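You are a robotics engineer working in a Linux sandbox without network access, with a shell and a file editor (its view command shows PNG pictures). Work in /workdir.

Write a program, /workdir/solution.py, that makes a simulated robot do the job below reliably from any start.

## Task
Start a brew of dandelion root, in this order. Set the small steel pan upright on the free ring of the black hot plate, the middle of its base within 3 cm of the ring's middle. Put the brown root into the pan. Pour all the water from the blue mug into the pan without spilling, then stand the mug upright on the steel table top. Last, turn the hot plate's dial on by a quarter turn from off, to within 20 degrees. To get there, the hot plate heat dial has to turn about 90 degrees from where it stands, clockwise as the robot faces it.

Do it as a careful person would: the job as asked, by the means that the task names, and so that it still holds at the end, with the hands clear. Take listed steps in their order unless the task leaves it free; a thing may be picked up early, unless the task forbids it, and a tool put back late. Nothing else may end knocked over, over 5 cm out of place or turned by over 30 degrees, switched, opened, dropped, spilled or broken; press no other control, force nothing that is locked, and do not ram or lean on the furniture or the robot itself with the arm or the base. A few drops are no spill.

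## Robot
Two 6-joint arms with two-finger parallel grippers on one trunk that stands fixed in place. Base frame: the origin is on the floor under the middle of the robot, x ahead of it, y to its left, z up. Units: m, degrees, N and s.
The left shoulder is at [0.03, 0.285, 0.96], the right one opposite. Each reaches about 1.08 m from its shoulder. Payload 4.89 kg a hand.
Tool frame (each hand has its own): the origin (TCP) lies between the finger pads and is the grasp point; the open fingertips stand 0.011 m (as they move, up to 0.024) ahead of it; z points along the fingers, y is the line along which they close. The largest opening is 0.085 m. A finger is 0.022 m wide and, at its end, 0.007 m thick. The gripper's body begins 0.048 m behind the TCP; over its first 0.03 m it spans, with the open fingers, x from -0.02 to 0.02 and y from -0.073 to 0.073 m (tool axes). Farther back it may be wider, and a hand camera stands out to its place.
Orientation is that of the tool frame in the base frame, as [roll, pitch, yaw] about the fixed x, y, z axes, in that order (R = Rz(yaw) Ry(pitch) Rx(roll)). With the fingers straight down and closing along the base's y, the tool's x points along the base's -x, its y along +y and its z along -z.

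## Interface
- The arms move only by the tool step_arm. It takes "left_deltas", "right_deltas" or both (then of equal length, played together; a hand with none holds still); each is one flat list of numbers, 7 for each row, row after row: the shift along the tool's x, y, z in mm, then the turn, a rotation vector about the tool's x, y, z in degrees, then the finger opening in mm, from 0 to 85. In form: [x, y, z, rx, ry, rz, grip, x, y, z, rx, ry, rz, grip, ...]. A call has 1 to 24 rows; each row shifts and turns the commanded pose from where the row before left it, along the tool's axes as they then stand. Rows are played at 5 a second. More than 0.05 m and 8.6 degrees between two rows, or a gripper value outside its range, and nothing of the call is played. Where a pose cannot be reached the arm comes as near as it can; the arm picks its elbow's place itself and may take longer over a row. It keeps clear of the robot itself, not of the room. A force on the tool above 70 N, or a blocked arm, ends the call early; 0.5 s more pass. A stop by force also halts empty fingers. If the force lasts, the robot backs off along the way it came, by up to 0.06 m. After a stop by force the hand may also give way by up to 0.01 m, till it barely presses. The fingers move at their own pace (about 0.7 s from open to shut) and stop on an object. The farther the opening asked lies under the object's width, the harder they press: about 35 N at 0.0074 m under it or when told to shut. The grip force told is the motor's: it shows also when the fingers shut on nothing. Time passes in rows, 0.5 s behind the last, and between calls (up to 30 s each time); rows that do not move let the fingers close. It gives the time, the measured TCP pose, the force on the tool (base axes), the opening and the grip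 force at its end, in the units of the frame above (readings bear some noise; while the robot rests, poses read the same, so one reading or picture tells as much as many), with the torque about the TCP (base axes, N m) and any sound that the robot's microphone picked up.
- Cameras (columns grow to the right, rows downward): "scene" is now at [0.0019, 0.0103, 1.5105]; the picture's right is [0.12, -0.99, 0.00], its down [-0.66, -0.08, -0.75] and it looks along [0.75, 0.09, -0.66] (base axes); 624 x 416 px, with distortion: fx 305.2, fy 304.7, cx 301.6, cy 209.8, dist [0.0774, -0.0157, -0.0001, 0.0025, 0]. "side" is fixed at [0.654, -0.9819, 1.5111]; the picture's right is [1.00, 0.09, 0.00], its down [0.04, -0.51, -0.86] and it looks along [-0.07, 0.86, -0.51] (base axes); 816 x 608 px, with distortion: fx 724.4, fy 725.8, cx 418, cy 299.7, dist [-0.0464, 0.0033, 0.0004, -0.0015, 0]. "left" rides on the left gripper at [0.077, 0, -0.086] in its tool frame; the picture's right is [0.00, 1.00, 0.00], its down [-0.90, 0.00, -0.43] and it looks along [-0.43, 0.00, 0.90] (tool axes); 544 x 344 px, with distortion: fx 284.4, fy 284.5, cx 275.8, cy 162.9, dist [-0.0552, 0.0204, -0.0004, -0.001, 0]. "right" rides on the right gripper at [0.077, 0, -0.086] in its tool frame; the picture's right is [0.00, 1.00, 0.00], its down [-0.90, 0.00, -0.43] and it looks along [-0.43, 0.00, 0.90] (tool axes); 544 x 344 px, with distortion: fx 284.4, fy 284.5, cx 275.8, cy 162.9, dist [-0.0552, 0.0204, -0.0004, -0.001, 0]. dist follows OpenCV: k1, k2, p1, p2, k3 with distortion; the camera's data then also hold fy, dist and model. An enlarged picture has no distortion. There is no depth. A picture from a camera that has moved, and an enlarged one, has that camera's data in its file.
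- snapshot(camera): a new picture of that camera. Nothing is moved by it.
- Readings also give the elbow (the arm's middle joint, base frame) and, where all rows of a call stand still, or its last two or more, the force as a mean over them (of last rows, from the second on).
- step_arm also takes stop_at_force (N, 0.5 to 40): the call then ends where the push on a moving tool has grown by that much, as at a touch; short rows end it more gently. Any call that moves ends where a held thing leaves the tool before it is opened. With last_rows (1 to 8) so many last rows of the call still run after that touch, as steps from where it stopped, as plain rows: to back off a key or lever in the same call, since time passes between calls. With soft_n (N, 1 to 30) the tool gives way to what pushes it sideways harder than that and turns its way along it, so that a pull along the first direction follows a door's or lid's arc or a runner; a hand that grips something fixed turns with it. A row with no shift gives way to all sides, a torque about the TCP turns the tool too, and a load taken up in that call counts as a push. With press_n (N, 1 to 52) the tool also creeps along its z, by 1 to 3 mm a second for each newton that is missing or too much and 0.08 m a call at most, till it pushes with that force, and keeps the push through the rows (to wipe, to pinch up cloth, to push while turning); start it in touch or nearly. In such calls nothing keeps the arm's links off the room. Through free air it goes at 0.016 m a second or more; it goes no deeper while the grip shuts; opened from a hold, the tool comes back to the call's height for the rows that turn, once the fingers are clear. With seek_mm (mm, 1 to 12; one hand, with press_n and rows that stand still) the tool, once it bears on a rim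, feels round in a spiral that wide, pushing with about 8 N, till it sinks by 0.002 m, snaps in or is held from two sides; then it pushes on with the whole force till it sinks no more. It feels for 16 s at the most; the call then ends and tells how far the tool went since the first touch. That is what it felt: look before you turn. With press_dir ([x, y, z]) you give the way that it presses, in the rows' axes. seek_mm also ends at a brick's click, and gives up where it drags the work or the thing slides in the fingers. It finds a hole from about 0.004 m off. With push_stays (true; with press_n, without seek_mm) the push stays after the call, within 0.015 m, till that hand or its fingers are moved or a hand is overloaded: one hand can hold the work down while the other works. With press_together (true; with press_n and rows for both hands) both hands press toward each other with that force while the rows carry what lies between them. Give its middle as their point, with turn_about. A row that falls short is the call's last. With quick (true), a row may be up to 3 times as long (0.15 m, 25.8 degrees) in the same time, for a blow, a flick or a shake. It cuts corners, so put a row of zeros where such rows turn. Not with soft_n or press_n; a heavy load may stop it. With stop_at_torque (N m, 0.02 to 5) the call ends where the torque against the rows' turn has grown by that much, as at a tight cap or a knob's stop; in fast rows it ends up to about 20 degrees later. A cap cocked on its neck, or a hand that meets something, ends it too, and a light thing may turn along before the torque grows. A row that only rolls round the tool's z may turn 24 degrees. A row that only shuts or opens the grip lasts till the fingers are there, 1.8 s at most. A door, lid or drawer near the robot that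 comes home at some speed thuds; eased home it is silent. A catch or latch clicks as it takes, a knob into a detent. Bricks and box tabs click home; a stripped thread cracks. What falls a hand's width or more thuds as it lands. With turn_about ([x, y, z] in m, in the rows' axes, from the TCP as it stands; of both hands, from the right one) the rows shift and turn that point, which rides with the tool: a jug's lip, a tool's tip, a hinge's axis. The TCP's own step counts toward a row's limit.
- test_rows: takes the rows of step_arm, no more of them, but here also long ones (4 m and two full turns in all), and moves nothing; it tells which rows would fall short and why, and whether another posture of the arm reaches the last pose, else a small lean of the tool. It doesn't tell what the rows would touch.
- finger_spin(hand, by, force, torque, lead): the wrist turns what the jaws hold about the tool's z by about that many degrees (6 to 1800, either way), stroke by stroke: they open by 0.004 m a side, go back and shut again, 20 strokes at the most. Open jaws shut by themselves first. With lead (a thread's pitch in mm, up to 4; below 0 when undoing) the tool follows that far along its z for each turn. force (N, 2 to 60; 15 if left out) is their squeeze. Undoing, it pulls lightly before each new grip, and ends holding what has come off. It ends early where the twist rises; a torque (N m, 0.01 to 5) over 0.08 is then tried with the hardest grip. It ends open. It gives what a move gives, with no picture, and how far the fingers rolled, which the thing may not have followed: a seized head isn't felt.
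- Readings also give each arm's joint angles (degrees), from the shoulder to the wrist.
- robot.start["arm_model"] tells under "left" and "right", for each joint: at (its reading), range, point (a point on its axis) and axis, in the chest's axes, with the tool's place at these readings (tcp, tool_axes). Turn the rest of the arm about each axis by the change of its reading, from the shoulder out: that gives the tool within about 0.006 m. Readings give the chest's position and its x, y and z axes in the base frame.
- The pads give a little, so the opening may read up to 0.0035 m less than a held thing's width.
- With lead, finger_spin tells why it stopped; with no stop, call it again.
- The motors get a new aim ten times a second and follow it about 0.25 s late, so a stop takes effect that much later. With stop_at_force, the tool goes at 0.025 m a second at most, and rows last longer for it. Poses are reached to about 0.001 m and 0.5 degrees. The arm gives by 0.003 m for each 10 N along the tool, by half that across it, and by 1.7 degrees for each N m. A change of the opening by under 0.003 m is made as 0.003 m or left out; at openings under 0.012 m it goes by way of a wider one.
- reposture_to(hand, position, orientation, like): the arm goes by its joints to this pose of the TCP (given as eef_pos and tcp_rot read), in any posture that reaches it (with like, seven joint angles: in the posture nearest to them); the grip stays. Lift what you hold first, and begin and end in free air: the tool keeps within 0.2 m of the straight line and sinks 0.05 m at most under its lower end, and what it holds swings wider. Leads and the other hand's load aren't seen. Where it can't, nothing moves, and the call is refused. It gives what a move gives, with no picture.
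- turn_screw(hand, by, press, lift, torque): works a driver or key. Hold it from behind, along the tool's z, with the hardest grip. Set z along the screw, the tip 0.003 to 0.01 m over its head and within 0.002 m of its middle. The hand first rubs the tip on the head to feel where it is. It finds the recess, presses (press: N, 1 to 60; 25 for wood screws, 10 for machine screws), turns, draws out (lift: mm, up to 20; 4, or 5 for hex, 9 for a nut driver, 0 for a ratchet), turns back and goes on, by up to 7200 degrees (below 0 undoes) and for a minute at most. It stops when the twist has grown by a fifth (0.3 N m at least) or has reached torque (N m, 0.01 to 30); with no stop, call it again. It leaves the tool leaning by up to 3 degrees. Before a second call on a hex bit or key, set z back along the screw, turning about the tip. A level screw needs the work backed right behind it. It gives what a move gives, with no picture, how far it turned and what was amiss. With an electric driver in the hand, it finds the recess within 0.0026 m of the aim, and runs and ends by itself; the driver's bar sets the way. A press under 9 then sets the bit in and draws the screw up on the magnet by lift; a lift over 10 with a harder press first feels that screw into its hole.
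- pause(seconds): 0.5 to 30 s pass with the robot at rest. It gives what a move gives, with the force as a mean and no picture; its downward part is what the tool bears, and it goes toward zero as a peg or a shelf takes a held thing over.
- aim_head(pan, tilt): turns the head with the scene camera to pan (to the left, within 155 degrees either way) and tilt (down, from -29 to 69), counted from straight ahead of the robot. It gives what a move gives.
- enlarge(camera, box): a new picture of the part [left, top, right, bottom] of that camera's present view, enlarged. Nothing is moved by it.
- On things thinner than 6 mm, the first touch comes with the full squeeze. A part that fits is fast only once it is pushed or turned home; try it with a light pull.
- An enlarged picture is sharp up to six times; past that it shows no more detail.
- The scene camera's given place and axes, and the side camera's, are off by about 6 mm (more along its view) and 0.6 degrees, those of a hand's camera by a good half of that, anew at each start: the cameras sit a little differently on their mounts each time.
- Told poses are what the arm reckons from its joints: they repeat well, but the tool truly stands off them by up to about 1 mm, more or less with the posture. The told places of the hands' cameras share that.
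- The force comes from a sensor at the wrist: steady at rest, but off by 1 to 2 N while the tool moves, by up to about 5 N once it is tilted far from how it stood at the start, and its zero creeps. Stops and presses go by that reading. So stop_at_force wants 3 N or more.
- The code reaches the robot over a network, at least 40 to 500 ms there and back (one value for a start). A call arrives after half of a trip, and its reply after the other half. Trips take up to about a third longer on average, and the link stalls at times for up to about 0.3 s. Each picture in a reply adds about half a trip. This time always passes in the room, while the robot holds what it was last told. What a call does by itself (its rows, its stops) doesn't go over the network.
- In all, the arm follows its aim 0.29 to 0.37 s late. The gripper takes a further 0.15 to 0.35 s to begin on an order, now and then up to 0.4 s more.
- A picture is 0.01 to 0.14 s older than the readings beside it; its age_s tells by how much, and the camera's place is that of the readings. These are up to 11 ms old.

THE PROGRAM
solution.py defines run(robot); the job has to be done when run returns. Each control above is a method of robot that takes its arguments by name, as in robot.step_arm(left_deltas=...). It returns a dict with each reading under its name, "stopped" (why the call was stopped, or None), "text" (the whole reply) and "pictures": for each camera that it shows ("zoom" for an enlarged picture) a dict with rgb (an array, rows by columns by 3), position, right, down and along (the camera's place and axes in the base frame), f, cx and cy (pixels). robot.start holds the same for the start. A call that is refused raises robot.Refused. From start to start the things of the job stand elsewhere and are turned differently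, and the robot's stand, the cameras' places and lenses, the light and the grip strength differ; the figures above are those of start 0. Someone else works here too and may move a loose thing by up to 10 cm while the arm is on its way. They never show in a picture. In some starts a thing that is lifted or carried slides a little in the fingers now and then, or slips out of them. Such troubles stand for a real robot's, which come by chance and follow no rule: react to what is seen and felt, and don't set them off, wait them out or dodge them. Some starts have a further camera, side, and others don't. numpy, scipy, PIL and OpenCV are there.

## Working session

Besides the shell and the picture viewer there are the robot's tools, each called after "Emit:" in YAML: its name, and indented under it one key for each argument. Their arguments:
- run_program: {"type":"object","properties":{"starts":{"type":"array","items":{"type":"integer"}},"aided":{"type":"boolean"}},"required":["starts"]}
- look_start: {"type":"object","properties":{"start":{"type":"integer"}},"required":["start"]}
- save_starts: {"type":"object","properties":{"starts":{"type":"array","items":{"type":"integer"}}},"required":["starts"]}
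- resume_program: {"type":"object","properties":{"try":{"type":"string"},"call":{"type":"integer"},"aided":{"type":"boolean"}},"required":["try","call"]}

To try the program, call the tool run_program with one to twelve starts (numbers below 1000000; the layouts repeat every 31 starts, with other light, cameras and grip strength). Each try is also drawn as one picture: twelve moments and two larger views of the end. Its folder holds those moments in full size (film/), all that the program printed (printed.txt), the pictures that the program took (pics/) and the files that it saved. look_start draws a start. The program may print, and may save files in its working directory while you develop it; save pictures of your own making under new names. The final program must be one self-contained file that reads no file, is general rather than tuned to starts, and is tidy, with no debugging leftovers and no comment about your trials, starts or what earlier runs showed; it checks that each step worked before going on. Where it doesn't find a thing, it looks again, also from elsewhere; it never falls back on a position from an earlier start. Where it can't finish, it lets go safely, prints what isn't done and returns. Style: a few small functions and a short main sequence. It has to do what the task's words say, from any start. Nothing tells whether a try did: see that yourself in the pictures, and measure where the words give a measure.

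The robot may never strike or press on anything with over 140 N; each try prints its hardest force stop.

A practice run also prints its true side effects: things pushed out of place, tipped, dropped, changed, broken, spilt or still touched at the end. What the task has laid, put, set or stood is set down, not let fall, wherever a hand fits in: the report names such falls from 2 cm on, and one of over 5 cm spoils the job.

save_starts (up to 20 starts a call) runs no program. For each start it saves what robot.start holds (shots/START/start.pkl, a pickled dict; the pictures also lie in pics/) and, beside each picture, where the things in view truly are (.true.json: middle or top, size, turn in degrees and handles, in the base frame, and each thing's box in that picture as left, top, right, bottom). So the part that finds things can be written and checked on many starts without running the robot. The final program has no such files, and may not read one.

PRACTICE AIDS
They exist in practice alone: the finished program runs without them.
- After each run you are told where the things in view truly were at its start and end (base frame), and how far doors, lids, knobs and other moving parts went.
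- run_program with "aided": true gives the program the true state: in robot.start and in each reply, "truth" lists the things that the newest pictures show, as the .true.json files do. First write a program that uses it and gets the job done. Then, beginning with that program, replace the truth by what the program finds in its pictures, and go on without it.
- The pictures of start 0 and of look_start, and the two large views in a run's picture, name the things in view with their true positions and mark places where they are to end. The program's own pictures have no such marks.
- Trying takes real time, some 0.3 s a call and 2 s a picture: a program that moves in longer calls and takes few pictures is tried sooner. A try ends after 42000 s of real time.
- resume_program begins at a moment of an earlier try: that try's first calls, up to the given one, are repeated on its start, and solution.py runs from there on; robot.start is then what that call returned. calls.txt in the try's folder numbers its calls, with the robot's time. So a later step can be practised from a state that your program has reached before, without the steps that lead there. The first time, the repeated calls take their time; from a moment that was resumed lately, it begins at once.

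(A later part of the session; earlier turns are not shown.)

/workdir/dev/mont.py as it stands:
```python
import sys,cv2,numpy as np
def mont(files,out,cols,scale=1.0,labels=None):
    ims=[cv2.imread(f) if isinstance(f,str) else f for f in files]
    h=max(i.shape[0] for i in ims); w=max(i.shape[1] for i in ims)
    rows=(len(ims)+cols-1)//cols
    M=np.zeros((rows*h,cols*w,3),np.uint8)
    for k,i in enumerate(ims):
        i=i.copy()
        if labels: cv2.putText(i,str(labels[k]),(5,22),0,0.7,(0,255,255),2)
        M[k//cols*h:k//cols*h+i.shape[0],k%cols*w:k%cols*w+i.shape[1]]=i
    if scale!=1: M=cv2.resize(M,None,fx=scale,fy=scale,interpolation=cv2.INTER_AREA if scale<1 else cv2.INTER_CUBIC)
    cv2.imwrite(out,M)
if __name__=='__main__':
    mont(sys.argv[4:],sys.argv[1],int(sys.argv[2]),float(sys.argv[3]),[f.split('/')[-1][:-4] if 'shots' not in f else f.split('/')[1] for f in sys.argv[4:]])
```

```bash
cd /workdir; cat dev/p_core.py dev/p_plan.py
```

```text
"""Start a brew of dandelion root: pan on the ring, root into the pan, water from the mug, dial a quarter turn on.

The hot plate is found first, and gives the frame of the workplace. Each thing is then found by matching a model of it
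to the hand camera's pictures. Grasps and routes are chosen with a model of the arm. Every step is checked by a look or
by the fingers, and is begun again if it went wrong.
"""
from collections import namedtuple
from functools import partial
from itertools import product

import cv2
import numpy as np
from scipy.spatial.transform import Rotation

# ---------------------------------------------------------------- poses (4x4 matrices; m, degrees)


def shift(x=0.0, y=0.0, z=0.0):
    pose = np.eye(4)
    pose[:3, 3] = x, y, z
    return pose


def turn(x=0.0, y=0.0, z=0.0):
    pose = np.eye(4)
    pose[:3, :3] = Rotation.from_rotvec([x, y, z], degrees=True).as_matrix()
    return pose


def lifted(pose, by):
    return shift(z=by) @ pose


def inv(pose):
    return np.linalg.inv(pose)


def mapped(pose, points):
    """Points given in the frame `pose`, in the frame that `pose` is given in."""
    return np.asarray(points, float) @ pose[:3, :3].T + pose[:3, 3]


def mapped_by_each(poses, points):
    return np.asarray(points, float) @ poses[:, :3, :3].transpose(0, 2, 1) + poses[:, None, :3, 3]


def bearing(vector):
    return np.degrees(np.arctan2(vector[1], vector[0]))


def aim(azimuth=0.0, lean=0.0):
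    """Fingers down, leaning ahead by `lean` toward `azimuth`, the hand camera behind them."""
    return turn(z=azimuth) @ turn(y=180 - lean)


def gap(a, b):
    """Distance and angle between two poses."""
    cosine = (np.trace(a[:3, :3].T @ b[:3, :3]) - 1) / 2
    return np.linalg.norm(a[:3, 3] - b[:3, 3]), np.degrees(np.arccos(np.clip(cosine, -1, 1)))


def stride(a, b):
    """Distance and angle between two poses as one length."""
    return np.dot(gap(a, b), (1, 0.002))


def blend(a, b, parts):
    """The poses at these parts of the way from a to b."""
    parts = np.asarray(parts)[:, None]
    axis = Rotation.from_matrix(a[:3, :3].T @ b[:3, :3]).as_rotvec()
    poses = np.tile(np.eye(4), (len(parts), 1, 1))
    poses[:, :3, :3] = a[:3, :3] @ Rotation.from_rotvec(parts * axis).as_matrix()
    poses[:, :3, 3] = a[:3, 3] + parts * (b[:3, 3] - a[:3, 3])
    return poses


def between(path, step=0.04, twist=8.0):
    """The path after its first pose, filled in so that no step is longer than given."""
    filled = []
    for a, b in zip(path, path[1:]):
        count = int(max(1, *np.ceil(np.divide(gap(a, b), (step, twist)))))
        filled.extend(blend(a, b, np.arange(1, count + 1) / count))
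    return filled


def poses_at(points, turns=(0, 0, 0)):
    poses = np.tile(np.eye(4), (len(points), 1, 1))
    poses[:, :3, 3], poses[:, :3, :3] = points, Rotation.from_rotvec(turns, degrees=True).as_matrix()
    return poses


def nudges(x=0, y=0, z=0, roll=0, pitch=0, yaw=0):
    """Every combination of these shifts and turns, as poses."""
    table = np.stack(np.meshgrid(x, y, z, roll, pitch, yaw), -1).reshape(-1, 6).astype(float)
    return poses_at(table[:, :3], table[:, 3:])


def first(entry):
    return entry[0]


# ---------------------------------------------------------------- the workplace and its things

TABLE_Z, PLATE_Z, TABLE_EDGE = 0.9, 0.965, -0.291
FURNITURE = [  # x, y, z spans from the floor under the ring's middle, x toward the wall
    ((TABLE_EDGE, 0.31), (-1.5, 0.95), (0.0, TABLE_Z)),    # table and counter
    ((-0.188, 0.15), (-0.145, 0.145), (TABLE_Z, 0.93)),    # hot plate, whose front slopes
    ((-0.18, 0.15), (-0.143, 0.143), (0.93, PLATE_Z)),
    ((-0.21, -0.18), (-0.097, -0.063), (0.92, 0.954)),     # its dial
    ((-0.122, 0.195), (0.425, 0.875), (TABLE_Z, 1.175)),   # oven
    ((-0.143, -0.12), (0.45, 0.49), (0.975, 1.11)),        # its dials
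    ((-0.172, -0.12), (0.53, 0.855), (1.125, 1.15)),       # its handle
    ((0.24, 0.33), (-0.5, 0.4), (1.05, 1.19)),             # sockets
    ((0.31, 0.6), (-2.0, 2.0), (0.0, 3.0)),                # wall
    ((-0.12, 0.17), (-0.7, -0.38), (TABLE_Z, 1.16))]       # kettle
TRUNK = [((-0.11, -0.03), (-0.04, 0.04), (0.8, 1.45)), ((-0.11, 0.06), (-0.08, 0.08), (1.42, 1.6)),  # mast, head
         ((-0.12, 0.18), (-0.56, 0.56), (0.0, 0.8)),                                                  # beam
         ((-0.04, 0.16), (0.32, 0.52), (0.8, 1.03)), ((-0.04, 0.16), (-0.52, -0.32), (0.8, 1.03))]   # shoulders
DIAL = shift(-0.186, -0.08, 0.934) @ turn(y=12.7)  # its foot on the panel, x along its axis into the plate

# A vessel's frame lies in the middle of its base, with x toward its handle. Its parts are balls round handle and spout.
Vessel = namedtuple("Vessel", "name middle wall rim height opening parts")
PAN = Vessel("pan", (0.03, 0, 0.07), 0.065, 0.070, 0.070, 32,
             np.r_[np.linspace((0.085, 0, 0.057, 0.015), (0.206, 0, 0.087, 0.015), 6), [(0, -0.07, 0.06, 0.015)]])
MUG = Vessel("mug", (0, 0, 0.08), 0.039, 0.043, 0.080, 44,
             np.array([(0.05, 0, 0.06, 0.011), (0.065, 0, 0.052, 0.011), (0.058, 0, 0.03, 0.011)]))
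ROOT = namedtuple("Root", "name middle")("root", (0, 0, 0))  # its frame lies in its middle, with x toward the thick end
ROOT_LINE = np.linspace((-0.06, 0, 0), (0.06, 0, 0), 13)


def block(frame, xs, ys, zs, rounding=0.0):
    """An obstacle: a box in `frame`, widened all round its z by `rounding`."""
    spans = np.array([xs, ys, zs], float)
    return inv(frame @ shift(*spans.mean(1))), np.ptp(spans, axis=1) / 2, rounding


def ball_blocks(frame, balls):
    return [block(frame, (x, x), (y, y), (z - r, z + r), r) for x, y, z, r in balls]


def vessel_blocks(vessel, pose):
    return [block(pose, (0, 0), (0, 0), (0, vessel.height), vessel.rim)] + ball_blocks(pose, vessel.parts)


def circle(radius, z=0.0, count=8):
    angles = np.arange(count) * 2 * np.pi / count
    return np.c_[radius * np.cos(angles), radius * np.sin(angles), np.full(count, z)]


def vessel_balls(vessel, hold):
    """Balls round a vessel, in the frame of the tool that holds it at `hold`."""
    body = np.r_[circle(vessel.rim - 0.01, 0.01), circle(vessel.rim - 0.01, vessel.height - 0.01)]
    balls = np.r_[np.c_[body, np.full(len(body), 0.012)], vessel.parts]
    return np.c_[mapped(inv(hold), balls[:, :3]), balls[:, 3]]


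# ---------------------------------------------------------------- reach, room and routes

HEAD, ARM_BASE = np.array([0.0, 0.0, 1.51]), np.array([0.06, 0.42, 0.96])
UPPER_ARM, FOREARM, WRIST_ASIDE, WRIST_LINK, HAND_LENGTH = 0.425, 0.392, 0.134, 0.1, 0.242
JOINT_RANGE = np.array([[-165, -85, 14, -58, 18, -168], [165, 105, 156, 265, 162, 168]])
FINGER = [(0.017, 0.004, 0.011), (0.033, -0.022, 0.011), (0.045, -0.04, 0.011), (0.055, -0.064, 0.014)]
HAND_BALLS = np.array([(0, side * y, z, r) for y, z, r in FINGER for side in (1, -1)] + [  # x, y, z, radius
    (0, 0, -0.045, 0.021), (0, 0, -0.11, 0.04), (0, 0, -0.15, 0.042), (0, 0, -0.195, 0.046), (0, 0, -0.242, 0.06),
    (0.08, 0, -0.098, 0.024), (-0.043, 0, -0.088, 0.021), (-0.043, 0, -0.112, 0.021)])
NO_LOAD = np.zeros((0, 4))


def mirror(side):
    return np.array([1, 1 if side == "left" else -1, 1])


def posture(side, poses):
    """For tool poses: the joint angles with the elbow up (NaN out of reach), and balls round the links."""
    tool_x, tool_z, tcp = (poses[:, :3, k] * mirror(side) for k in (0, 2, 3))
    wrist = tcp - HAND_LENGTH * tool_z - ARM_BASE
    with np.errstate(invalid="ignore"):
        pan = -np.arctan2(wrist[:, 1], wrist[:, 0]) - np.arcsin(WRIST_ASIDE / np.hypot(*wrist[:, :2].T))
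        out, across = np.c_[np.cos(pan), -np.sin(pan), 0 * pan], np.c_[np.sin(pan), np.cos(pan), 0 * pan]
        link = np.cross(tool_z, across)
        link /= np.linalg.norm(link, axis=1, keepdims=True)
        knuckle = wrist - WRIST_LINK * link
        far, high = np.sum(knuckle * out, 1), knuckle[:, 2]
        bend = np.arccos((far ** 2 + high ** 2 - UPPER_ARM ** 2 - FOREARM ** 2) / (2 * UPPER_ARM * FOREARM))
    lift = np.arctan2(far, high) - np.arctan2(FOREARM * np.sin(bend), UPPER_ARM + FOREARM * np.cos(bend))
    pitch = lift + bend + np.arctan2(link[:, 2], np.sum(link * out, 1))
    swing = np.arccos(np.clip(-np.sum(tool_z * across, 1), -1, 1))
    roll = np.arctan2(np.sum(np.cross(link, tool_x) * tool_z, 1), -np.sum(link * tool_x, 1))
    elbow = UPPER_ARM * (out * np.sin(lift)[:, None] + np.outer(np.cos(lift), [0, 0, 1]))
    outer = knuckle + WRIST_ASIDE * across
    spots = [knuckle, elbow - WRIST_ASIDE * across] + [elbow + k * (outer - elbow) for k in np.linspace(0, 1, 6)]
    links = (np.stack(spots, 1) + ARM_BASE) * mirror(side)
    return np.degrees(np.c_[pan, lift, bend, pitch, swing, roll]), links, [.06, .075, .07, .055, .05, .05, .05, .06]


def arm_blocks(side, pose):
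    """An arm at rest, as an obstacle for the other."""
    _, (links,), radii = posture(side, pose[None])
    arm = np.c_[links, np.add(radii, 0.03)][[1, 2, 4, 6]]
    return ball_blocks(np.eye(4), arm) + ball_blocks(pose, [(0, 0, -0.12, 0.13)])


def clearance(centres, radii, blocks):
    """For each set of balls, the least room between any of them and any of the blocks."""
    rooms = []
    for into_block, half, rounding in blocks:
        over = np.abs(mapped(into_block, centres)) - half
        aside = np.linalg.norm(np.maximum(over[..., :2], 0), axis=-1) - rounding
        rooms.append(np.hypot(np.maximum(aside, 0), np.maximum(over[..., 2], 0)) - radii)
    return np.min(rooms, axis=(0, 2))


def forearm_room(links, poses, balls):
    """For each pose, the least room between the arm's own forearm and these balls round the hand."""
    offsets, forearm = mapped_by_each(poses, balls[:, :3]) - links[:, 2:3], links[:, 7:8] - links[:, 2:3]
    along = np.clip(np.sum(offsets * forearm, -1, keepdims=True) / FOREARM ** 2, 0, 1)
    return np.min(np.linalg.norm(offsets - along * forearm, axis=-1) - balls[:, 3], axis=1) - 0.053


def ease_at(side, poses, blocks, load):
    """How well an arm can take these poses in turn: below 0 not at all, at 1 with room to spare."""
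    joints, links, link_radii = posture(side, poses)
    if np.isnan(joints).any() or np.abs(np.diff(joints, axis=0, prepend=joints[:1])).max() > 45:
        return np.full(len(poses), -9.0)
    spare = np.minimum(joints - JOINT_RANGE[0], JOINT_RANGE[1] - joints).min(1)
    balls = np.r_[HAND_BALLS, load]
    centres = np.concatenate([mapped_by_each(poses, balls[:, :3]), links], 1)
    room = np.minimum(clearance(centres, np.r_[balls[:, 3], link_radii], blocks),
                      forearm_room(links, poses, balls[balls[:, 2] > -0.13]))
    return np.minimum(np.minimum(spare / 20, room / 0.03), 1.0)


def ease(side, path, blocks, load=NO_LOAD):
    return ease_at(side, np.array(path[:1] + between(path)), blocks, load).min()


def ways(side, start, goal, loaded):
    """Paths to choose from: straight, higher, drawn in toward the arm, and untwisting the wrist half way."""
    def outward(pose):
        return bearing(pose[:3, 3] - ARM_BASE * mirror(side))

    def via(pose, height, draw):
        return shift(*mapped(turn(z=outward(pose)), (-draw, 0, height - pose[2, 3]))) @ pose

    if not loaded:
        yield [start, goal]
    for rise, draw_start, draw_goal in product((0, 0.04, 0.09, 0.16, 0.26), *[(0, 0.07, 0.16, -0.07)] * 2):
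        height = max(start[2, 3], goal[2, 3]) + rise
        a, b = via(start, height, draw_start), via(goal, height, draw_goal)
        yield [start, a, b, goal]
        for end in (a, b) if loaded else (a, aim(0, 20)):
            middle = shift(*(a + b)[:3, 3] / 2)
            middle[:3, :3] = turn(z=outward(middle) + 90 - bearing(end[:3, 1]))[:3, :3] @ end[:3, :3]
            yield [start, a, middle, b, goal]


def route(side, start, goal, blocks, load=NO_LOAD):
    """The best way from start to goal, as (ease, path). Close to its ends it may be as tight as they are."""
    def length(path):
        return sum(map(stride, path, path[1:]))

    def score(path):
        poses = np.array(path[:1] + between(path, step=0.02))
        eases = ease_at(side, poses, blocks, load)
        gone = np.r_[0, np.cumsum(np.linalg.norm(np.diff(poses[:, :3, 3], axis=0), axis=1))]
        hoped = np.minimum(np.minimum(eases[0] + 8 * gone, eases[-1] + 8 * (gone[-1] - gone)), 1.0)
        least = np.minimum(hoped - 0.15, 0.0)
        return ((eases - least) / (hoped - least)).min() if eases.min() > -1 else -9.0

    best = (-10.0, None)
    for path in sorted(ways(side, start, goal, len(load)), key=length):
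        best = max(best, (score(path), path), key=first)
        if best[0] > 0.85:
            break
    return best


# ---------------------------------------------------------------- plans

HANG = 6.5        # a vessel that is pinched by its rim hangs this far off the line of the fingers
HOVER = 0.06      # the hand comes down on a thing from this far above its grasp
CARRY = 0.08      # a vessel is brought this far above its place, so that it stays clear if it slides in the fingers
ROOT_SLOPE = 33   # the root is longer than the pan is wide, so it goes in aslant
ROOT_GRIP = 6.7   # mm; some 4 mm under the root's width, which holds it without crushing it
LIP_BACK = 0.019  # the mug's lip is held this far short of the pan's middle
EMPTY_TILT = 100  # tipped this far, the mug runs dry
CAMERA = shift(0.077, 0, -0.086) @ turn(y=-25.4)  # on the tool, z along its view

Plan = namedtuple("Plan", "score grasp hold path")


def pinches(side, vessel, pose, blocks, leans):
    """The rim pinches within reach, as (ease, grasp, hold): the tool in the vessel's frame, standing and hanging."""
    found, blocks = [], blocks + ball_blocks(pose, vessel.parts)
    open_fingers = np.array([(0, sign * (vessel.opening / 2000 + y), z, 0.011)
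                             for y, z in ((0.001, 0.004), (0.016, -0.022)) for sign in (1, -1)])
    for azimuth, wall, lean in product(range(0, 360, 12), (1, -1), leans):
        spot = turn(z=azimuth) @ shift(0.00008 * lean, wall * vessel.wall, vessel.height - 0.022 + 0.00022 * abs(lean))
        tool = aim(0, lean) @ shift(z=-0.005)
        grasp, hold = spot @ tool, spot @ turn(x=-wall * HANG) @ tool
        score = ease(side, [pose @ grasp, lifted(pose @ hold, 0.03), lifted(pose @ grasp, HOVER)], blocks, open_fingers)
        if score > 0:
            found.append((score * (1 - abs(lean) / 250 - 0.1 * (lean < 0)), grasp, hold))
    return found


def with_route(side, options, start_of, blocks, load_of):
    """Of the best few plans, the one that is best when the way to its path's beginning is counted too."""
    best = None
    for plan in sorted(options, key=first, reverse=True)[:20]:
        if plan.score <= 0 or best and best.score >= 0.7 * plan.score:
            break
        score = plan.score * min(1.0, route(side, start_of(plan), plan.path[0], blocks, load_of(plan))[0] / 0.6)
        if score > (best.score if best else 0):
            best = plan._replace(score=score)
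    return best


def dial_pose(dial, angle, out=0.016, up=0.0):
    """The hand over the dial with its fingers on the round body, swung clockwise by `angle`."""
    return dial @ turn(x=angle) @ shift(-out, 0, up) @ aim(0, 15) @ shift(z=-0.014)


def plan_carry(side, vessel, pose, places, blocks):
    """Pinch a vessel and stand it at one of these places, turning it no more than need be."""
    options, leans = [], (10, 22, 33, 42, 50) + (() if vessel is MUG else (-33, -45))  # the mug's side has to show
    for (score, grasp, hold), place in product(pinches(side, vessel, pose, blocks, leans), places):
        path = [lifted(place @ hold, CARRY), place @ hold]
        score = min(score, ease(side, path, blocks))
        twist = abs(grasp[1, 3]) / vessel.wall  # the handle's weight would turn the vessel in the fingers
        options.append(Plan(score * (1 - gap(pose, place)[1] / 900 - twist / 6), grasp, hold, path))
    return with_route(side, options, lambda plan: lifted(pose @ plan.hold, 0.03), blocks,
                      lambda plan: vessel_balls(vessel, plan.hold))


def plan_pull(side, pan, plate, blocks):
    """Grip the pan's handle and slide the pan to a nearer place between the hot plate and the oven."""
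    options = []
    for lean, x, y, heading in product((30, 15, 45, -15), (0.04, 0.07, 0.1), (0.235, 0.265), (165, 180, 195)):
        grasp = shift(0.16, 0, 0.076) @ aim(180, lean) @ shift(z=-0.005)
        start, goal = pan @ grasp, plate @ shift(x, y, TABLE_Z) @ turn(z=heading) @ grasp
        score = min(ease(side, [lifted(start, HOVER), start, goal, lifted(goal, HOVER)], blocks),
                    2 * ease(side, list(blend(start, goal, (0.5, 1))), blocks, vessel_balls(PAN, grasp)[8:]))
        options.append(Plan(score * (1 - 4 * x - gap(start, goal)[1] / 200), grasp, grasp, [goal]))
    best = max(options, key=first)
    return best if best.score > 0 else None


def ring_places(plate):
    """The pan on the ring with its handle out of the way of the later steps."""
    return [plate @ shift(z=PLATE_Z) @ turn(z=a) for a in (-120, -90, -60, 45, 70, 95)]


def table_places(plate):
    """The mug on the stretch of table that the pan has left free."""
    return [plate @ shift(-0.17, 0.28, TABLE_Z) @ turn(z=a) for a in range(0, 360, 20)]


def root_pose(pan, azimuth, aside):
    """The root aslant in the pan, its x toward the lower end."""
    return pan @ turn(z=azimuth) @ shift(-0.006 - 12 * aside ** 2, aside, 0.047) @ turn(y=ROOT_SLOPE)


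def stream_room(mug, root):
    """How far the root lies to one side of the line along which a tipped mug pours; water splashes off it."""
    offsets = (mapped(root, ROOT_LINE) - mug[:3, 3]) @ turn(z=bearing(mug[:3, 2]))[:3, 1]
    return max(offsets.min(), -offsets.max())


def root_grasps(side, root, blocks, alongs=(0.015,), tilts=(0,)):
    """The grasps across the root's thicker half for which there is room, as (liking, grasp), the best first."""
    found = []
    for along, facing, lean, tilt in product(alongs, (0, 180), (-20, -10, 0, 10, 20), tilts):
        tips = 0.0015 + 0.011 * abs(np.sin(np.radians(lean))) + 0.014 * abs(np.sin(np.radians(tilt)))
        grasp = shift(along, 0, tips - 0.007) @ turn(x=tilt) @ aim(facing, lean) @ shift(z=-0.024)
        score = ease(side, [root @ grasp, root @ grasp @ shift(z=-HOVER)], blocks)
        if score > 0.22:
            found.append((min(score, 0.3) - abs(lean) / 200 - abs(tilt) / 200 - along, grasp))
    return sorted(found, key=first, reverse=True)


def plan_draw(side, root, plate, blocks):
    """A slanting grasp that fits where an upright one doesn't, and the open place to which it slides the root."""
    grasps = root_grasps(side, root, blocks, alongs=(0.015, 0.04), tilts=(10, -10, 15, -15, 22, -22))
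    for (_, grasp), by in product(grasps, (0.032, 0.02)):
        drawn = root @ shift(y=np.copysign(by, -grasp[1, 2]))
        if (inv(plate) @ drawn)[0, 3] > TABLE_EDGE + 0.02:
            return grasp, drawn
    return None, None


def plan_root(side, root, pan, tipped_mug, blocks):
    """Grasp the root and lay it into the pan beside the coming stream, either end first."""
    around, options = blocks + vessel_blocks(PAN, pan), []
    wall = [block(pan @ shift(*spot), (0, 0), (0, 0), (0, PAN.height), 0.006) for spot in circle(0.068, count=24)]
    lies = [root_pose(pan, *lie) for lie in product(range(0, 360, 10), (0.022, -0.022, 0.012, -0.012))]
    lies = sorted(lies, key=partial(stream_room, tipped_mug))[-40:]
    for (liking, grasp), flip, lie in product(root_grasps(side, root, around), (0, 180), lies):
        hold = turn(z=flip) @ grasp
        path = [lifted(lie @ hold, 0.085), lie @ hold]
        room = ease(side, path, blocks + wall + ball_blocks(pan, PAN.parts[:-1]))
        if room > 0.05:
            merit = min(room, 0.3) + 25 * stream_room(tipped_mug, lie) - gap(root @ grasp, path[1])[1] / 1500
            options.append(Plan(0.3 + liking + merit, grasp, hold, path))
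    return with_route(side, options, lambda plan: lifted(root @ plan.grasp, 0.03), around,
                      lambda plan: root_balls(plan.hold))


def root_balls(hold):
    return np.c_[mapped(inv(hold), ROOT_LINE[::3]), np.full(5, 0.008)]


def pour_pose(tilt):
    """The mug in the pan's frame, x toward its lip. That is held low and well back, so a surge stays in the pan."""
    slope = np.radians(np.clip(tilt, 1, 90))
    rise = 0.018 + np.cos(slope) * min(MUG.height, (PAN.rim - LIP_BACK) / np.sin(slope))  # its side clears the rim
    return shift(-LIP_BACK, 0, PAN.height + rise) @ turn(y=tilt) @ shift(-MUG.rim, 0, -MUG.height)


POUR = np.array([lifted(pour_pose(0), 0.03), *map(pour_pose, [0, 15, *np.linspace(30, 115, 25)])])
LEAD_IN, STROKE, REST = slice(1, 4), slice(4, 19), slice(19, None)  # the stroke is brisk, as a slow stream dribbles


def pours(side, hold, pan, root, blocks):
    """The paths that tip a mug, held so, over a part of its rim that is far from the fingers, as (score, path)."""
    found, across = [], bearing(-hold[:2, 1] * (hold[:2, 1] @ hold[:2, 3]))
    for mugs in (pan @ nudges(yaw=range(0, 360, 10))[:, None] @ nudges(y=(0.023, -0.023))).reshape(-1, 1, 4, 4) @ POUR:
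        liking = 1 if root is None else np.interp(stream_room(mugs[-1], pan @ root), (0, 0.035), (0.3, 1))
        for aside in (25, -25, 40, -40, 55, -55):
            path = mugs @ turn(z=aside - across) @ hold
            score = ease_at(side, path, blocks, NO_LOAD).min()
            if score > 0:
                found.append((score * liking * (1 - abs(aside) / 200), list(path)))
    return found


def best_pours(found, hold, start, most_turn):
    """Of these, the best few that keep the handle out of the stream and turn the hand little from where it starts."""
    def liking(path):
        handle_rise = (path[-1] @ inv(hold))[2, 0]
        return np.interp(handle_rise, (-0.6, -0.35), (0, 1)) * (1 - gap(start, path[0])[1] / most_turn)

    return sorted([(score * liking(path), path) for score, path in found], key=first, reverse=True)[:6]


def plan_pour(side, mug, pan, root, blocks):
    """Pinch the mug so that it can be brought over the pan and tipped."""
    around, known, options = blocks + vessel_blocks(PAN, pan), {}, []
    for score, grasp, hold in pinches(side, MUG, mug, around, (28, 38, 48)):
        kind = tuple(hold[2].round(3))  # the same all round the rim
        if kind not in known:
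            known[kind] = pours(side, hold, pan, root, around)
        options += [Plan(min(score, pour_score), grasp, hold, path)
                    for pour_score, path in best_pours(known[kind], hold, mug @ hold, 900)]
    return with_route(side, options, lambda plan: lifted(mug @ plan.hold, 0.03), around,
                      lambda plan: vessel_balls(MUG, plan.hold))


def plan_stand(side, start, hold, places, blocks):
    """The place where the hand best stands the mug that it holds."""
    def liking(place):
        return ease(side, [place @ hold, lifted(place @ hold, CARRY)], blocks) - gap(start, place @ hold)[1] / 600

    return max(places, key=liking)


def parked(side, aside=0):
    sign = mirror(side)[1]
    return turn(z=-sign * abs(aside) / 2) @ shift(0.3, sign * 0.7, 1.32) @ aim(sign * 30)


def viewpoints(side, start, spot, distance, blocks, facing):
    """The poses from which the hand camera has a free view of a spot; first those near, and looking along `facing`."""
    sight = np.c_[mapped(CAMERA, np.linspace((0, 0, 0.1), (0, 0, distance - 0.1), 4)), np.full(4, 0.015)]
    options = []
    for azimuth, slant in product(range(0, 360, 15), (-25, -10, 10, 25, 35, 45, 55, 65)):
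        camera = shift(*spot) @ aim(azimuth, slant) @ shift(z=-distance)
        pose, askew = camera @ inv(CAMERA), np.degrees(np.arccos(np.clip(camera[:3, 2] @ facing, -1, 1)))
        score = ease(side, [pose], blocks, sight)
        if score > 0.4 and askew < 56:
            options.append((score - askew / 90 - (25 - min(slant, 25)) / 200 - gap(start, pose)[1] / 600, pose))
    return [pose for _, pose in sorted(options, key=first, reverse=True)]
```

```bash
cd /workdir; cat dev/p_see.py; cat dev/build.sh; cat dev/mk_mugs.py; ls runs | tail -30
```

```text
# ---------------------------------------------------------------- seeing: models of the things are matched to pictures


def blur(image, sigma):
    return cv2.GaussianBlur(image, (0, 0), sigma)


class View:
    """A picture, as the features by which things are told: edges, darkness, blue and brown."""

    def __init__(self, picture, opening=None):
        self.picture, self.eye = picture, np.array(picture["position"])
        self.axes = np.array([picture["right"], picture["down"], picture["along"]])
        logs = np.log(blur(picture["rgb"].astype("f4"), 0.7) + 25)
        red, green, blue = logs.transpose(2, 0, 1)
        self.dark, self.blue = -logs.mean(2), blue - np.maximum(red, green)
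        self.brown = np.minimum(blur(green - blue, 0.8), 3 * blur(red - green, 0.8))
        self.seen = np.pad(np.ones(np.subtract(red.shape, 4), "f4"), 2)
        for sign in (1, -1) if opening is not None else ():
            self.hide_finger(sign, opening / 2)
        down, right = np.gradient(logs, axis=(0, 1))
        slope = np.mean((right + 1j * down) ** 2, axis=2)  # squared, so that light-to-dark counts like dark-to-light
        size = np.sqrt(np.abs(slope))
        edges = slope / (size + 1e-6) / (blur(size, 4) + 0.015)
        self.edges = blur(edges.real, 1.0) + 1j * blur(edges.imag, 1.0)

    def hide_finger(self, sign, aside):
        tool = np.eye(4)
        tool[:3] = np.c_[-self.axes[1], self.axes[0], self.axes[2], self.eye]
        tip = 0.026 - 7 * aside ** 2
        pad = [(x, aside + y, z) for x in (-0.012, 0.012) for y in (-0.001, 0.008) for z in (tip, tip - 0.04)]
        links = [(x, y, z) for x in (-0.014, 0.014) for y, z in (
            (aside, tip - 0.04), (aside + 0.024, tip - 0.034), (0.07, -0.06), (0.0, -0.062))]
        for corners in (pad, links):
            pixels = self.pixels(mapped(tool @ inv(CAMERA), np.multiply(corners, (1, sign, 1))))
            cv2.fillConvexPoly(self.seen, cv2.convexHull(np.c_[pixels.real, pixels.imag].astype("i4")), 0)

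    def scale(self, points):
        """Pixels to the metre at these points."""
        return self.picture["f"] / np.maximum((points - self.eye) @ self.axes[2], 0.01)

    def pixels(self, points):
        """Where points show, as column + 1j * row."""
        camera, local = self.picture, (points - self.eye) @ self.axes.T
        x, y = (np.clip(local[..., k] / np.maximum(local[..., 2], 1e-3), -1.5, 1.5) for k in (0, 1))
        (k1, k2, p1, p2, k3), r2 = camera.get("dist", [0] * 5), x * x + y * y
        bulge = 1 + r2 * (k1 + r2 * (k2 + r2 * k3)) + 2 * (p1 * y + p2 * x)
        return (camera["cx"] + camera["f"] * (x * bulge + p2 * r2)
                + 1j * (camera["cy"] + camera.get("fy", camera["f"]) * (y * bulge + p1 * r2)))

    def at(self, image, pixels):
        return image[np.clip(pixels.imag + 0.5, 0, image.shape[0] - 1).astype(int),
                     np.clip(pixels.real + 0.5, 0, image.shape[1] - 1).astype(int)]

    def spots(self, height, step):
        """The points at this height that show at every so many pixels."""
        rows, columns = np.mgrid[0:self.seen.shape[0]:step, 0:self.seen.shape[1]:step].reshape(2, -1)
        camera = self.picture
        rays = np.c_[columns - camera["cx"], rows - camera["cy"], np.full(len(rows), camera["f"])] @ self.axes
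        rays = rays[rays[:, 2] < -0.25 * camera["f"]]
        return self.eye + rays * (height - self.eye[2]) / rays[:, 2:]

    def mean(self, values, pixels):
        """The mean over what isn't hidden, scaled down where much is."""
        seen = self.at(self.seen, pixels)
        return (values * seen).sum(-1) / np.maximum(seen.sum(-1), 0.6 * seen.shape[-1])

    def outline(self, poses, *lines):
        """For each pose, how well the picture's edges follow these lines of a model."""
        traces = [self.pixels(mapped_by_each(poses, line)) for line in lines]
        middles = np.hstack([(trace[:, 1:] + trace[:, :-1]) / 2 for trace in traces])
        courses = np.hstack([np.diff(trace) for trace in traces]) + 1e-9
        return self.mean(np.minimum(-(self.at(self.edges, middles) * courses.conj() / courses).real, 1.5), middles)

    def rod(self, feature, poses, line, radii, cap):
        """For each pose, by how much a rod along this line stands out in a feature from what lies on both sides."""
        points = mapped_by_each(poses, line)
        trace = self.pixels(points)
        course, half = np.gradient(trace, axis=1) + 1e-9, radii * self.scale(points)
        across = 1j * course / np.abs(course)
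        inside = np.mean([self.at(feature, trace + across * half * k) for k in (-0.6, 0, 0.6)], 0)
        left, right = (self.at(feature, trace + across * (1.15 * half + 2.5) * k) for k in (-1, 1))
        return self.mean(np.clip((inside - np.maximum(left, right)) / cap, -1, 1), trace)


def peaks(score, poses, count, apart=0.012):
    """The best few of these poses that aren't next to a better one."""
    scores = np.concatenate([[]] + [score(poses[k:k + 5000]) for k in range(0, len(poses), 5000)])
    while count and len(poses):
        best, count = poses[scores.argmax()], count - 1
        yield best
        far = np.linalg.norm(poses[:, :3, 3] - best[:3, 3], axis=1) > apart
        poses, scores = poses[far], scores[far]


def refine(score, pose, **reach):
    """The best pose within this reach of the given one, as (score, pose)."""
    for part in (1, 0.25, 0.08):
        poses = pose @ nudges(**{way: np.linspace(-far, far, 9) * part for way, far in reach.items()})
        scores = score(poses)
        pose = poses[scores.argmax()]
    return scores.max(), pose


def best_above(least, fits):
    score, pose = max(fits, key=first, default=(0, None))
    NOTE('fit', score)
    return pose if score > least else None


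def best_heading(score, pose):
    return next(peaks(score, pose @ nudges(yaw=np.arange(0, 360, 2)), 1))


def hoop(radius, z, count=32):
    return circle(radius, z, count)[[*range(count), 0]]


PLATE_TOP = [np.linspace((*a, PLATE_Z), (*b, PLATE_Z), 17) for a, b in (
    ((-0.176, -0.14), (0.143, -0.14)), ((0.143, -0.14), (0.143, 0.14)),
    ((0.143, 0.14), (-0.176, 0.14)), ((-0.176, 0.14), (-0.176, -0.14)))]


def find_plate(view):
    """The hot plate's frame, by the two circles of its ring and the outline of its top."""
    def ring(poses):
        return view.outline(poses, hoop(0.104, PLATE_Z), hoop(0.044, PLATE_Z, 16))

    def whole(poses):
        return np.sqrt(np.maximum(ring(poses), 0) * np.maximum(view.outline(poses, *PLATE_TOP), 0))

    spots = view.spots(PLATE_Z, 2) * (1, 1, 0)
    spots = spots[np.linalg.norm(spots, axis=1) < 1.3]
    found = [refine(whole, best_heading(whole, refine(ring, pose, x=0.006, y=0.006)[1]), x=0.003, y=0.003, yaw=3)
             for pose in peaks(ring, poses_at(spots), 5)]
    return best_above(0.8, found)


def sides(line, half_widths):
    return [line + np.outer(half_widths, (0, sign, 0)) for sign in (1, -1)]


RIMS = {"pan": hoop(0.0695, 0.07), "mug": hoop(0.0425, 0.078)}
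PAN_HANDLE = np.linspace((0.075, 0, 0.055), (0.2, 0, 0.086), 16), np.interp(range(16), (4, 12), (0.0105, 0.015))
ROOT_BENDS = (-1.1, 0, 1.1)
MUG_HANDLE = (mapped(shift(0.05, 0, 0.045) @ turn(x=90), circle(0.022, count=16)[[4, 3, 2, 1, 0, 15]]),
              np.full(6, 0.0075))


def find_vessel(view, vessel, spots, guess):
    """A vessel that stands on one of these spots, by its rim and its handle."""
    def rim(poses):
        return view.outline(poses, RIMS[vessel.name])

    def handle(poses):
        if vessel is MUG:
            return 0.4 * view.outline(poses, *sides(*MUG_HANDLE)) + view.rod(view.blue, poses, *MUG_HANDLE, 0.25)
        return 0.6 * (view.outline(poses, *sides(*PAN_HANDLE)) + view.rod(view.dark, poses, *PAN_HANDLE, 0.35).clip(0))

    fits = [refine(rim, pose, x=0.005, y=0.005) for pose in peaks(rim, poses_at(spots), 8)]
    for rim_score, pose in sorted(fits, key=first, reverse=True):
        pose = best_heading(handle, pose)
        handle_score = handle(pose[None])[0]
        skin = view.at(view.blue, view.pixels(mapped(pose, np.r_[circle(MUG.wall, 0.04, 16), MUG_HANDLE[0]])))
        is_blue = np.sort(skin)[-5:].mean() > np.median(view.blue) + 0.14
        if rim_score > 0.7: NOTE(vessel.name, rim_score, handle_score, np.sort(skin)[-5:].mean() - np.median(view.blue))
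        if rim_score < (0.72 if handle_score > 0.8 else 0.85) or vessel is MUG and not is_blue:
            continue
        if handle_score > 0.33 or vessel is MUG and guess is None:
            return pose
        if vessel is PAN and guess is not None and gap(pose, guess)[0] < 0.02:  # a black handle over the black plate
            return shift(*(pose - guess)[:3, 3]) @ guess
    return None


def root_likeness(view, poses, bend=0.0):
    along = np.linspace(-0.063, 0.063, 15)
    line, radii = np.c_[along, bend * (along - 0.015) ** 2, 0 * along], 0.005 + 0.043 * along
    brown = view.rod(view.brown, poses, line[6:], radii[6:], 0.25)
    shape = view.outline(poses, *sides(line, radii)) + view.rod(view.dark, poses, line, radii, 0.5)
    return np.sqrt(np.maximum(brown, 0) * np.maximum(shape, 0))


def fit_root(view, poses, least, **reach):
    return best_above(least, [refine(partial(root_likeness, view, bend=bend), pose, **reach)
                              for pose in poses for bend in ROOT_BENDS])


def find_root(view, poses, least):
    """The root near one of these poses: a tapered, slightly bent rod that is darker and browner than its ground."""
    rough = [pose @ turn(z=flip) for pose in peaks(partial(root_likeness, view), poses, 3, 0.04) for flip in (0, 180)]
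    return fit_root(view, rough, least, x=0.024, y=0.004, yaw=8)


def find_root_in_pan(view, pan):
    lies = product(range(0, 360, 6), np.arange(-0.03, 0.031, 0.003))
    return find_root(view, np.array([root_pose(pan, *lie) for lie in lies]), 0.3)


def footholds(view, plate, height):
    """The places on the table and on the hot plate above which something at this height would show."""
    found = []
    for level in (TABLE_Z, PLATE_Z):
        spots = view.spots(level + height, 2) - (0, 0, height)
        x, y, _ = mapped(inv(plate), spots).T
        on_plate, in_oven = (abs(x + 0.0165) < 0.16) & (abs(y) < 0.14), (x > -0.125) & (y > 0.425)
        found.append(spots[(abs(x) < 0.288) & (y > -0.25) & (y < 0.9) & ~in_oven & (on_plate == (level == PLATE_Z))])
    return np.concatenate(found)


def find(view, thing, plate, guess=None):
    """The pose of a thing on the table or the hot plate, or None. A close look at a guess has to be surer."""
    if thing is not ROOT:
        return find_vessel(view, thing, footholds(view, plate, thing.height), guess)
    spots = footholds(view, plate, 0.007) + (0, 0, 0.007)
    browner = view.at(view.brown - blur(view.brown, 8), view.pixels(spots))
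    poses = poses_at(spots[np.argsort(browner)[-400:]])[:, None] @ nudges(yaw=np.arange(0, 360, 10))
    return find_root(view, poses.reshape(-1, 4, 4), 0.5 if guess is None else 0.62)


def silhouette(view, vessel, pose):
    """The lines of a vessel that show from the camera: its rim, the near side of its foot and its two flanks."""
    x, y, _ = mapped(inv(pose), view.eye)
    angles = np.arctan2(y, x) + np.arccos(min(vessel.wall / np.hypot(x, y), 1)) * np.linspace(-1, 1, 13)
    foot = np.c_[vessel.wall * np.cos(angles), vessel.wall * np.sin(angles), np.full(13, 0.003)]
    flanks = [np.linspace(end, end + (0, 0, vessel.height - 0.01), 9) for end in foot[[0, -1]]]
    return [RIMS[vessel.name], foot * (0.97, 0.97, 1)] + flanks


def refit(view, thing, pose):
    """The pose of a thing that is expected within about a centimetre of the given one, or None."""
    if thing is ROOT:
        return fit_root(view, [pose], 0.35, x=0.012, y=0.012)
    lines = silhouette(view, MUG, pose) if thing is MUG else [RIMS["pan"], hoop(0.06, 0.005, 24)]
    around = nudges(x=np.arange(-0.1, 0.1, 0.003), y=np.arange(-0.1, 0.1, 0.003))
    elsewhere = view.outline(pose @ around[np.linalg.norm(around[:, :3, 3], axis=1) > 0.02], *lines).max()
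    fit = refine(lambda poses: view.outline(poses, *lines), pose, x=0.012, y=0.012, z=0.008)  # z: the camera's error
    return best_above(max(0.4, elsewhere - 0.05), [fit])


def turned_toward(point, poses):
    """These poses of a round thing, each turned about its own z to have x toward a point."""
    return poses @ nudges(yaw=bearing(np.einsum("nij,ni->jn", poses[:, :3, :3], point - poses[:, :3, 3])))


def best_slide(score, pose, grip):
    """The best pose to which a held thing can have slid and turned about the grip, as (score, pose)."""
    random, middle = np.random.default_rng(0), np.zeros(6)
    spread = np.diag(np.square([0.008, 0.001, 0.012, 8, 14, 6]))
    for _ in range(14):
        slides = random.multivariate_normal(middle, spread, 1200)
        poses = grip @ poses_at(slides[:, :3], slides[:, 3:]) @ inv(grip) @ pose
        scores = score(poses)
        best = slides[np.argsort(scores)[-60:]]
        middle, spread = best.mean(0), 1.4 * np.cov(best.T)
    return scores.max(), poses[scores.argmax()]


def find_held_mug(view, mug, tool):
    """The mug in the fingers, where it may have slid and turned from this pose: by its outline and its blue side."""
    rim, foot, *flanks = silhouette(view, MUG, turned_toward(view.eye, mug[None])[0])
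    blue = np.clip(view.blue - np.median(view.blue[view.seen == 0]), 0, 0.2) / 0.2  # bluer than the fingers
    grip = tool @ shift(z=0.01)

    def blueness(poses, out):
        wider = 1 + np.array([out, out, 0]) / MUG.wall
        border = np.r_[foot - (0, 0, out), foot + (0, 0, 0.07 + out), np.vstack(flanks) * wider]
        pixels = view.pixels(mapped_by_each(poses, border))
        return view.mean(view.at(blue, pixels), pixels)

    def likeness(poses):
        poses = turned_toward(view.eye, poses)
        contrast = np.mean([blueness(poses, -out) - blueness(poses, out) for out in (0.002, 0.006, 0.015)], 0)
        askew = np.linalg.det((inv(poses) @ grip)[:, :2, [1, 3]])  # pinching fingers close toward the mug's axis
        return contrast + view.outline(poses, rim, foot, *flanks) - 0.2 * (askew / 0.01) ** 2

    score, seen = best_slide(likeness, mug, grip)
    return best_above(0.85, [(score, seen @ turn(z=-bearing((inv(mug) @ seen)[:3, 0])))])


def find_dial(view, plate):
    """The dial, turned about its x as its bar stands, or None."""
    face = mapped(shift(-0.014) @ turn(y=90), hoop(0.0155, 0))
    bar = sides(np.linspace((-0.023, 0, -0.014), (-0.023, 0, 0.014), 17), np.full(17, 0.0038))

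    def likeness(poses):
        return (view.outline(poses, face) + view.outline(poses, *bar)) / 2

    shifts = np.arange(-0.012, 0.0121, 0.0008)
    poses = plate @ DIAL @ nudges(y=shifts, z=shifts, roll=np.arange(-40, 140, 5))
    fits = [refine(likeness, pose, y=0.001, z=0.001, roll=6) for pose in peaks(likeness, poses, 3, 0.002)]
    return best_above(0.45, fits)
cd /workdir; cat dev/p_core.py dev/p_plan.py dev/p_see.py dev/p_job.py dev/p_debug.py > solution.py; python -m py_compile solution.py; python -m pyflakes solution.py 2>/dev/null
import sys,glob,os,json,cv2,numpy as np
rows=[]
for d in sorted(glob.glob('/workdir/runs/%s_*'%sys.argv[1])):
    P=sorted(p for p in glob.glob(d+'/pics/*.png') if not os.path.basename(p).startswith('000'))
    z=[i for i,p in enumerate(P) if 'zoom' in p]
    last=max(i for i,p in enumerate(P) if 'zoom' not in p)
    glance=max(i for i in z if i<last)
    before=P[glance-2]; after=P[last]
    def crop(p):
        im=cv2.imread(p); return cv2.resize(im[103:223,216:336],(200,200),interpolation=cv2.INTER_CUBIC)
    a=np.hstack([crop(before),crop(after)]); cv2.putText(a,d.split('start')[-1],(4,16),0,0.6,(0,0,255),2); rows.append(a)
while len(rows)%3: rows.append(0*rows[0])
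cv2.imwrite('/workdir/dev/mugs_%s.png'%sys.argv[1],np.vstack([np.hstack(rows[i:i+3]) for i in range(0,len(rows),3)]))
135_start203
135_start204
135_start205
135_start206
135_start207
135_start208
135_start209
135_start210
135_start211
136_start212
136_start213
136_start214
136_start215
136_start216
136_start217
136_start226
136_start227
136_start228
136_start229
136_start230
136_start231
137_start215
138_start215
139_start215
140_start215
140_start226
141_start226
142_start212
143_start212
144_start212
```

```bash
cd /workdir; ls runs/136_start213 runs/136_start213/pics; cat runs/136_start213/printed.txt | head -30; cat dev/tools.py | head -80; cat dev/p_debug.py
```

```text
runs/136_start213:
calls.txt
film
film.png
pics
printed.txt
solution.py

runs/136_start213/pics:
000_left.json
000_left.png
000_right.json
000_right.png
000_scene.json
000_scene.png
000_side.json
000_side.png
005_zoom.json
005_zoom.png
009_left.json
009_left.png
011_left.json
011_left.png
014_left.json
014_left.png
017_left.json
017_left.png
036_left.json
036_left.png
038_left.json
038_left.png
040_left.json
040_left.png
043_left.json
043_left.png
046_left.json
046_left.png
048_left.json
048_left.png
052_left.json
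052_left.png
062_left.json
062_left.png
070_left.json
070_left.png
072_left.json
072_left.png
075_left.json
075_left.png
077_left.json
077_left.png
087_zoom.json
087_zoom.png
088_left.json
088_left.png
097_left.json
097_left.png
103_left.json
103_left.png
110_left.json
110_left.png
113_zoom.json
113_zoom.png
129_zoom.json
129_zoom.png
The brew is started.
import sys,json,cv2,numpy as np
sys.path.insert(0,'/workdir/dev')
from base import project
from mont import mont
def load(png):
    c=json.load(open(png[:-4]+'.json')); c={k:(np.array(v) if isinstance(v,list) else v) for k,v in c.items()}
    c['rgb']=cv2.imread(png)[:,:,::-1].copy(); return c
def plane(c,o,a,b,na,nb,res,grid=0.01,major=5):
    o,a,b=map(np.array,(o,a,b))
    A,B=np.meshgrid(np.arange(*na,res),np.arange(*nb,res))
    uv=project(c,(o+A[...,None]*a+B[...,None]*b).reshape(-1,3)).reshape(*A.shape,2).astype('f4')
    im=cv2.remap(c['rgb'][:,:,::-1],uv[...,0],uv[...,1],cv2.INTER_CUBIC)
    ov=im.copy()
    for k in range(int(np.ceil(na[0]/grid)),int(na[1]/grid)+1):
        x=int(round((k*grid-na[0])/res)); cv2.line(ov,(x,0),(x,9999),(0,255,255) if k%major==0 else (0,160,0),1)
        if k%major==0: cv2.putText(im,'%g'%round(k*grid*1000),(x+2,42),0,0.45,(0,0,255),1)
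    for k in range(int(np.ceil(nb[0]/grid)),int(nb[1]/grid)+1):
        y=int(round((k*grid-nb[0])/res)); cv2.line(ov,(0,y),(9999,y),(0,255,255) if k%major==0 else (0,160,0),1)
        if k%major==0: cv2.putText(im,'%g'%round(k*grid*1000),(2,y-2),0,0.45,(0,0,255),1)
    return cv2.addWeighted(im,0.75,ov,0.25,0)


import pickle, sys
def heading(p): return bearing(p[:3,0])
def NOTE(*a):
    f=sys._getframe(1); w=[]
    while f and f.f_code.co_name not in ('attempt','run'): w.append(f.f_code.co_name); f=f.f_back
    print('  .',*[round(float(x),4 if abs(x)<0.05 else 2) if isinstance(x,(float,np.floating)) else x for x in a],'@','<'.join([n for n in w if n not in('best_above','find','refit','find_vessel','find_root')][:3]))
_locate=Bench.locate
def _loc(self,thing):
    P=_locate(self,thing); t=next((t for t in self.robot.truth if t['name']=={'pan':'milk pan','mug':'enamel mug','root':'dandelion root'}[thing.name]),None)
    l=inv(self.plate)@P; e=''
    if t:
        dx,dy={'pan':(-0.075,0.003),'mug':(-0.016,0),'root':(0,0)}[thing.name]; d=inv(shift(*t['centre'][:2])@turn(z=t['yaw'])@shift(dx,dy))@P
        e='err %.0f %.0f %.0f'%(d[0,3]*1000,d[1,3]*1000,heading(d))
    print('  = %s %.3f %.3f %.3f %.0f'%(thing.name,*l[:3,3],heading(l)),e); return P
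Bench.locate=_loc
class _Spy:
    def __init__(self, robot):
        self.robot, self.start, self.Refused, self.n, self.log, self.last, self.clock = robot, robot.start, robot.Refused, 0, [], {}, 0
        self.widths = {}; self.note(robot.start, 'start')
    def note(self, reply, where):
        self.truth = reply.get('truth', [])
        for t in reply.get('truth', []):
            if t['name'] in ('milk pan', 'enamel mug', 'dandelion root'):
                key = (*np.round(t['centre'], 3).tolist(), round(t.get('yaw', 0)), round(t.get('tilt', 0)))
                old = self.last.get(t['name'])
                if old and (np.abs(np.subtract(key, old)) > (.002, .002, .002, 2, 2)).any():
                    print('      truth', t['name'], key, 'at', where)
                self.last[t['name']] = key
    def __getattr__(self, name):
        def call(**kw):
            reply = getattr(self.robot, name)(**kw); self.n += 1
            f = sys._getframe(1); where = []
            while f and f.f_code.co_name not in ('attempt', 'run'):
                where.append(f.f_code.co_name); f = f.f_back
            where = '<'.join(where)
            self.note(reply, where)
            if reply.get('stopped') and 'as much as was asked' not in reply['stopped']:
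                print('   STOP', self.n, where, reply['stopped'])
            heard = [l for l in reply['text'].split('\n') if l.startswith('heard')]
            if heard: print('   ', self.n, where, heard)
            for cam, p in (reply.get('pictures') or {}).items():
                if 'truth' in reply: p['truth'] = reply['truth']
                if name in ('snapshot', 'enlarge'):
                    self.log.append(dict(p, rgb=cv2.imencode('.png', p['rgb'])[1].tobytes(), where=where, call=self.n, cam=cam, width=self.widths.get(kw['camera'])))
            self.widths.update({c: reply[c + '_grip_width'] for c in ('left', 'right') if c + '_grip_width' in reply})
            self.clock = reply.get('clock', self.clock)
            return reply
        return call
_run = run
def run(robot):
    spy, out = _Spy(robot), sys.stdout
    sys.stdout = open('debug.txt', 'w')
    try:
        _run(spy)
    finally:
        print('calls', spy.n, 'clock', spy.clock)
        sys.stdout.close(); sys.stdout = out
        print(''.join(l for l in open('debug.txt') if 'again' in l or 'Stopping' in l or 'Not done' in l or 'STOP' in l)[:900], end='')
        pickle.dump(spy.log, open('log.pkl', 'wb'))
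```

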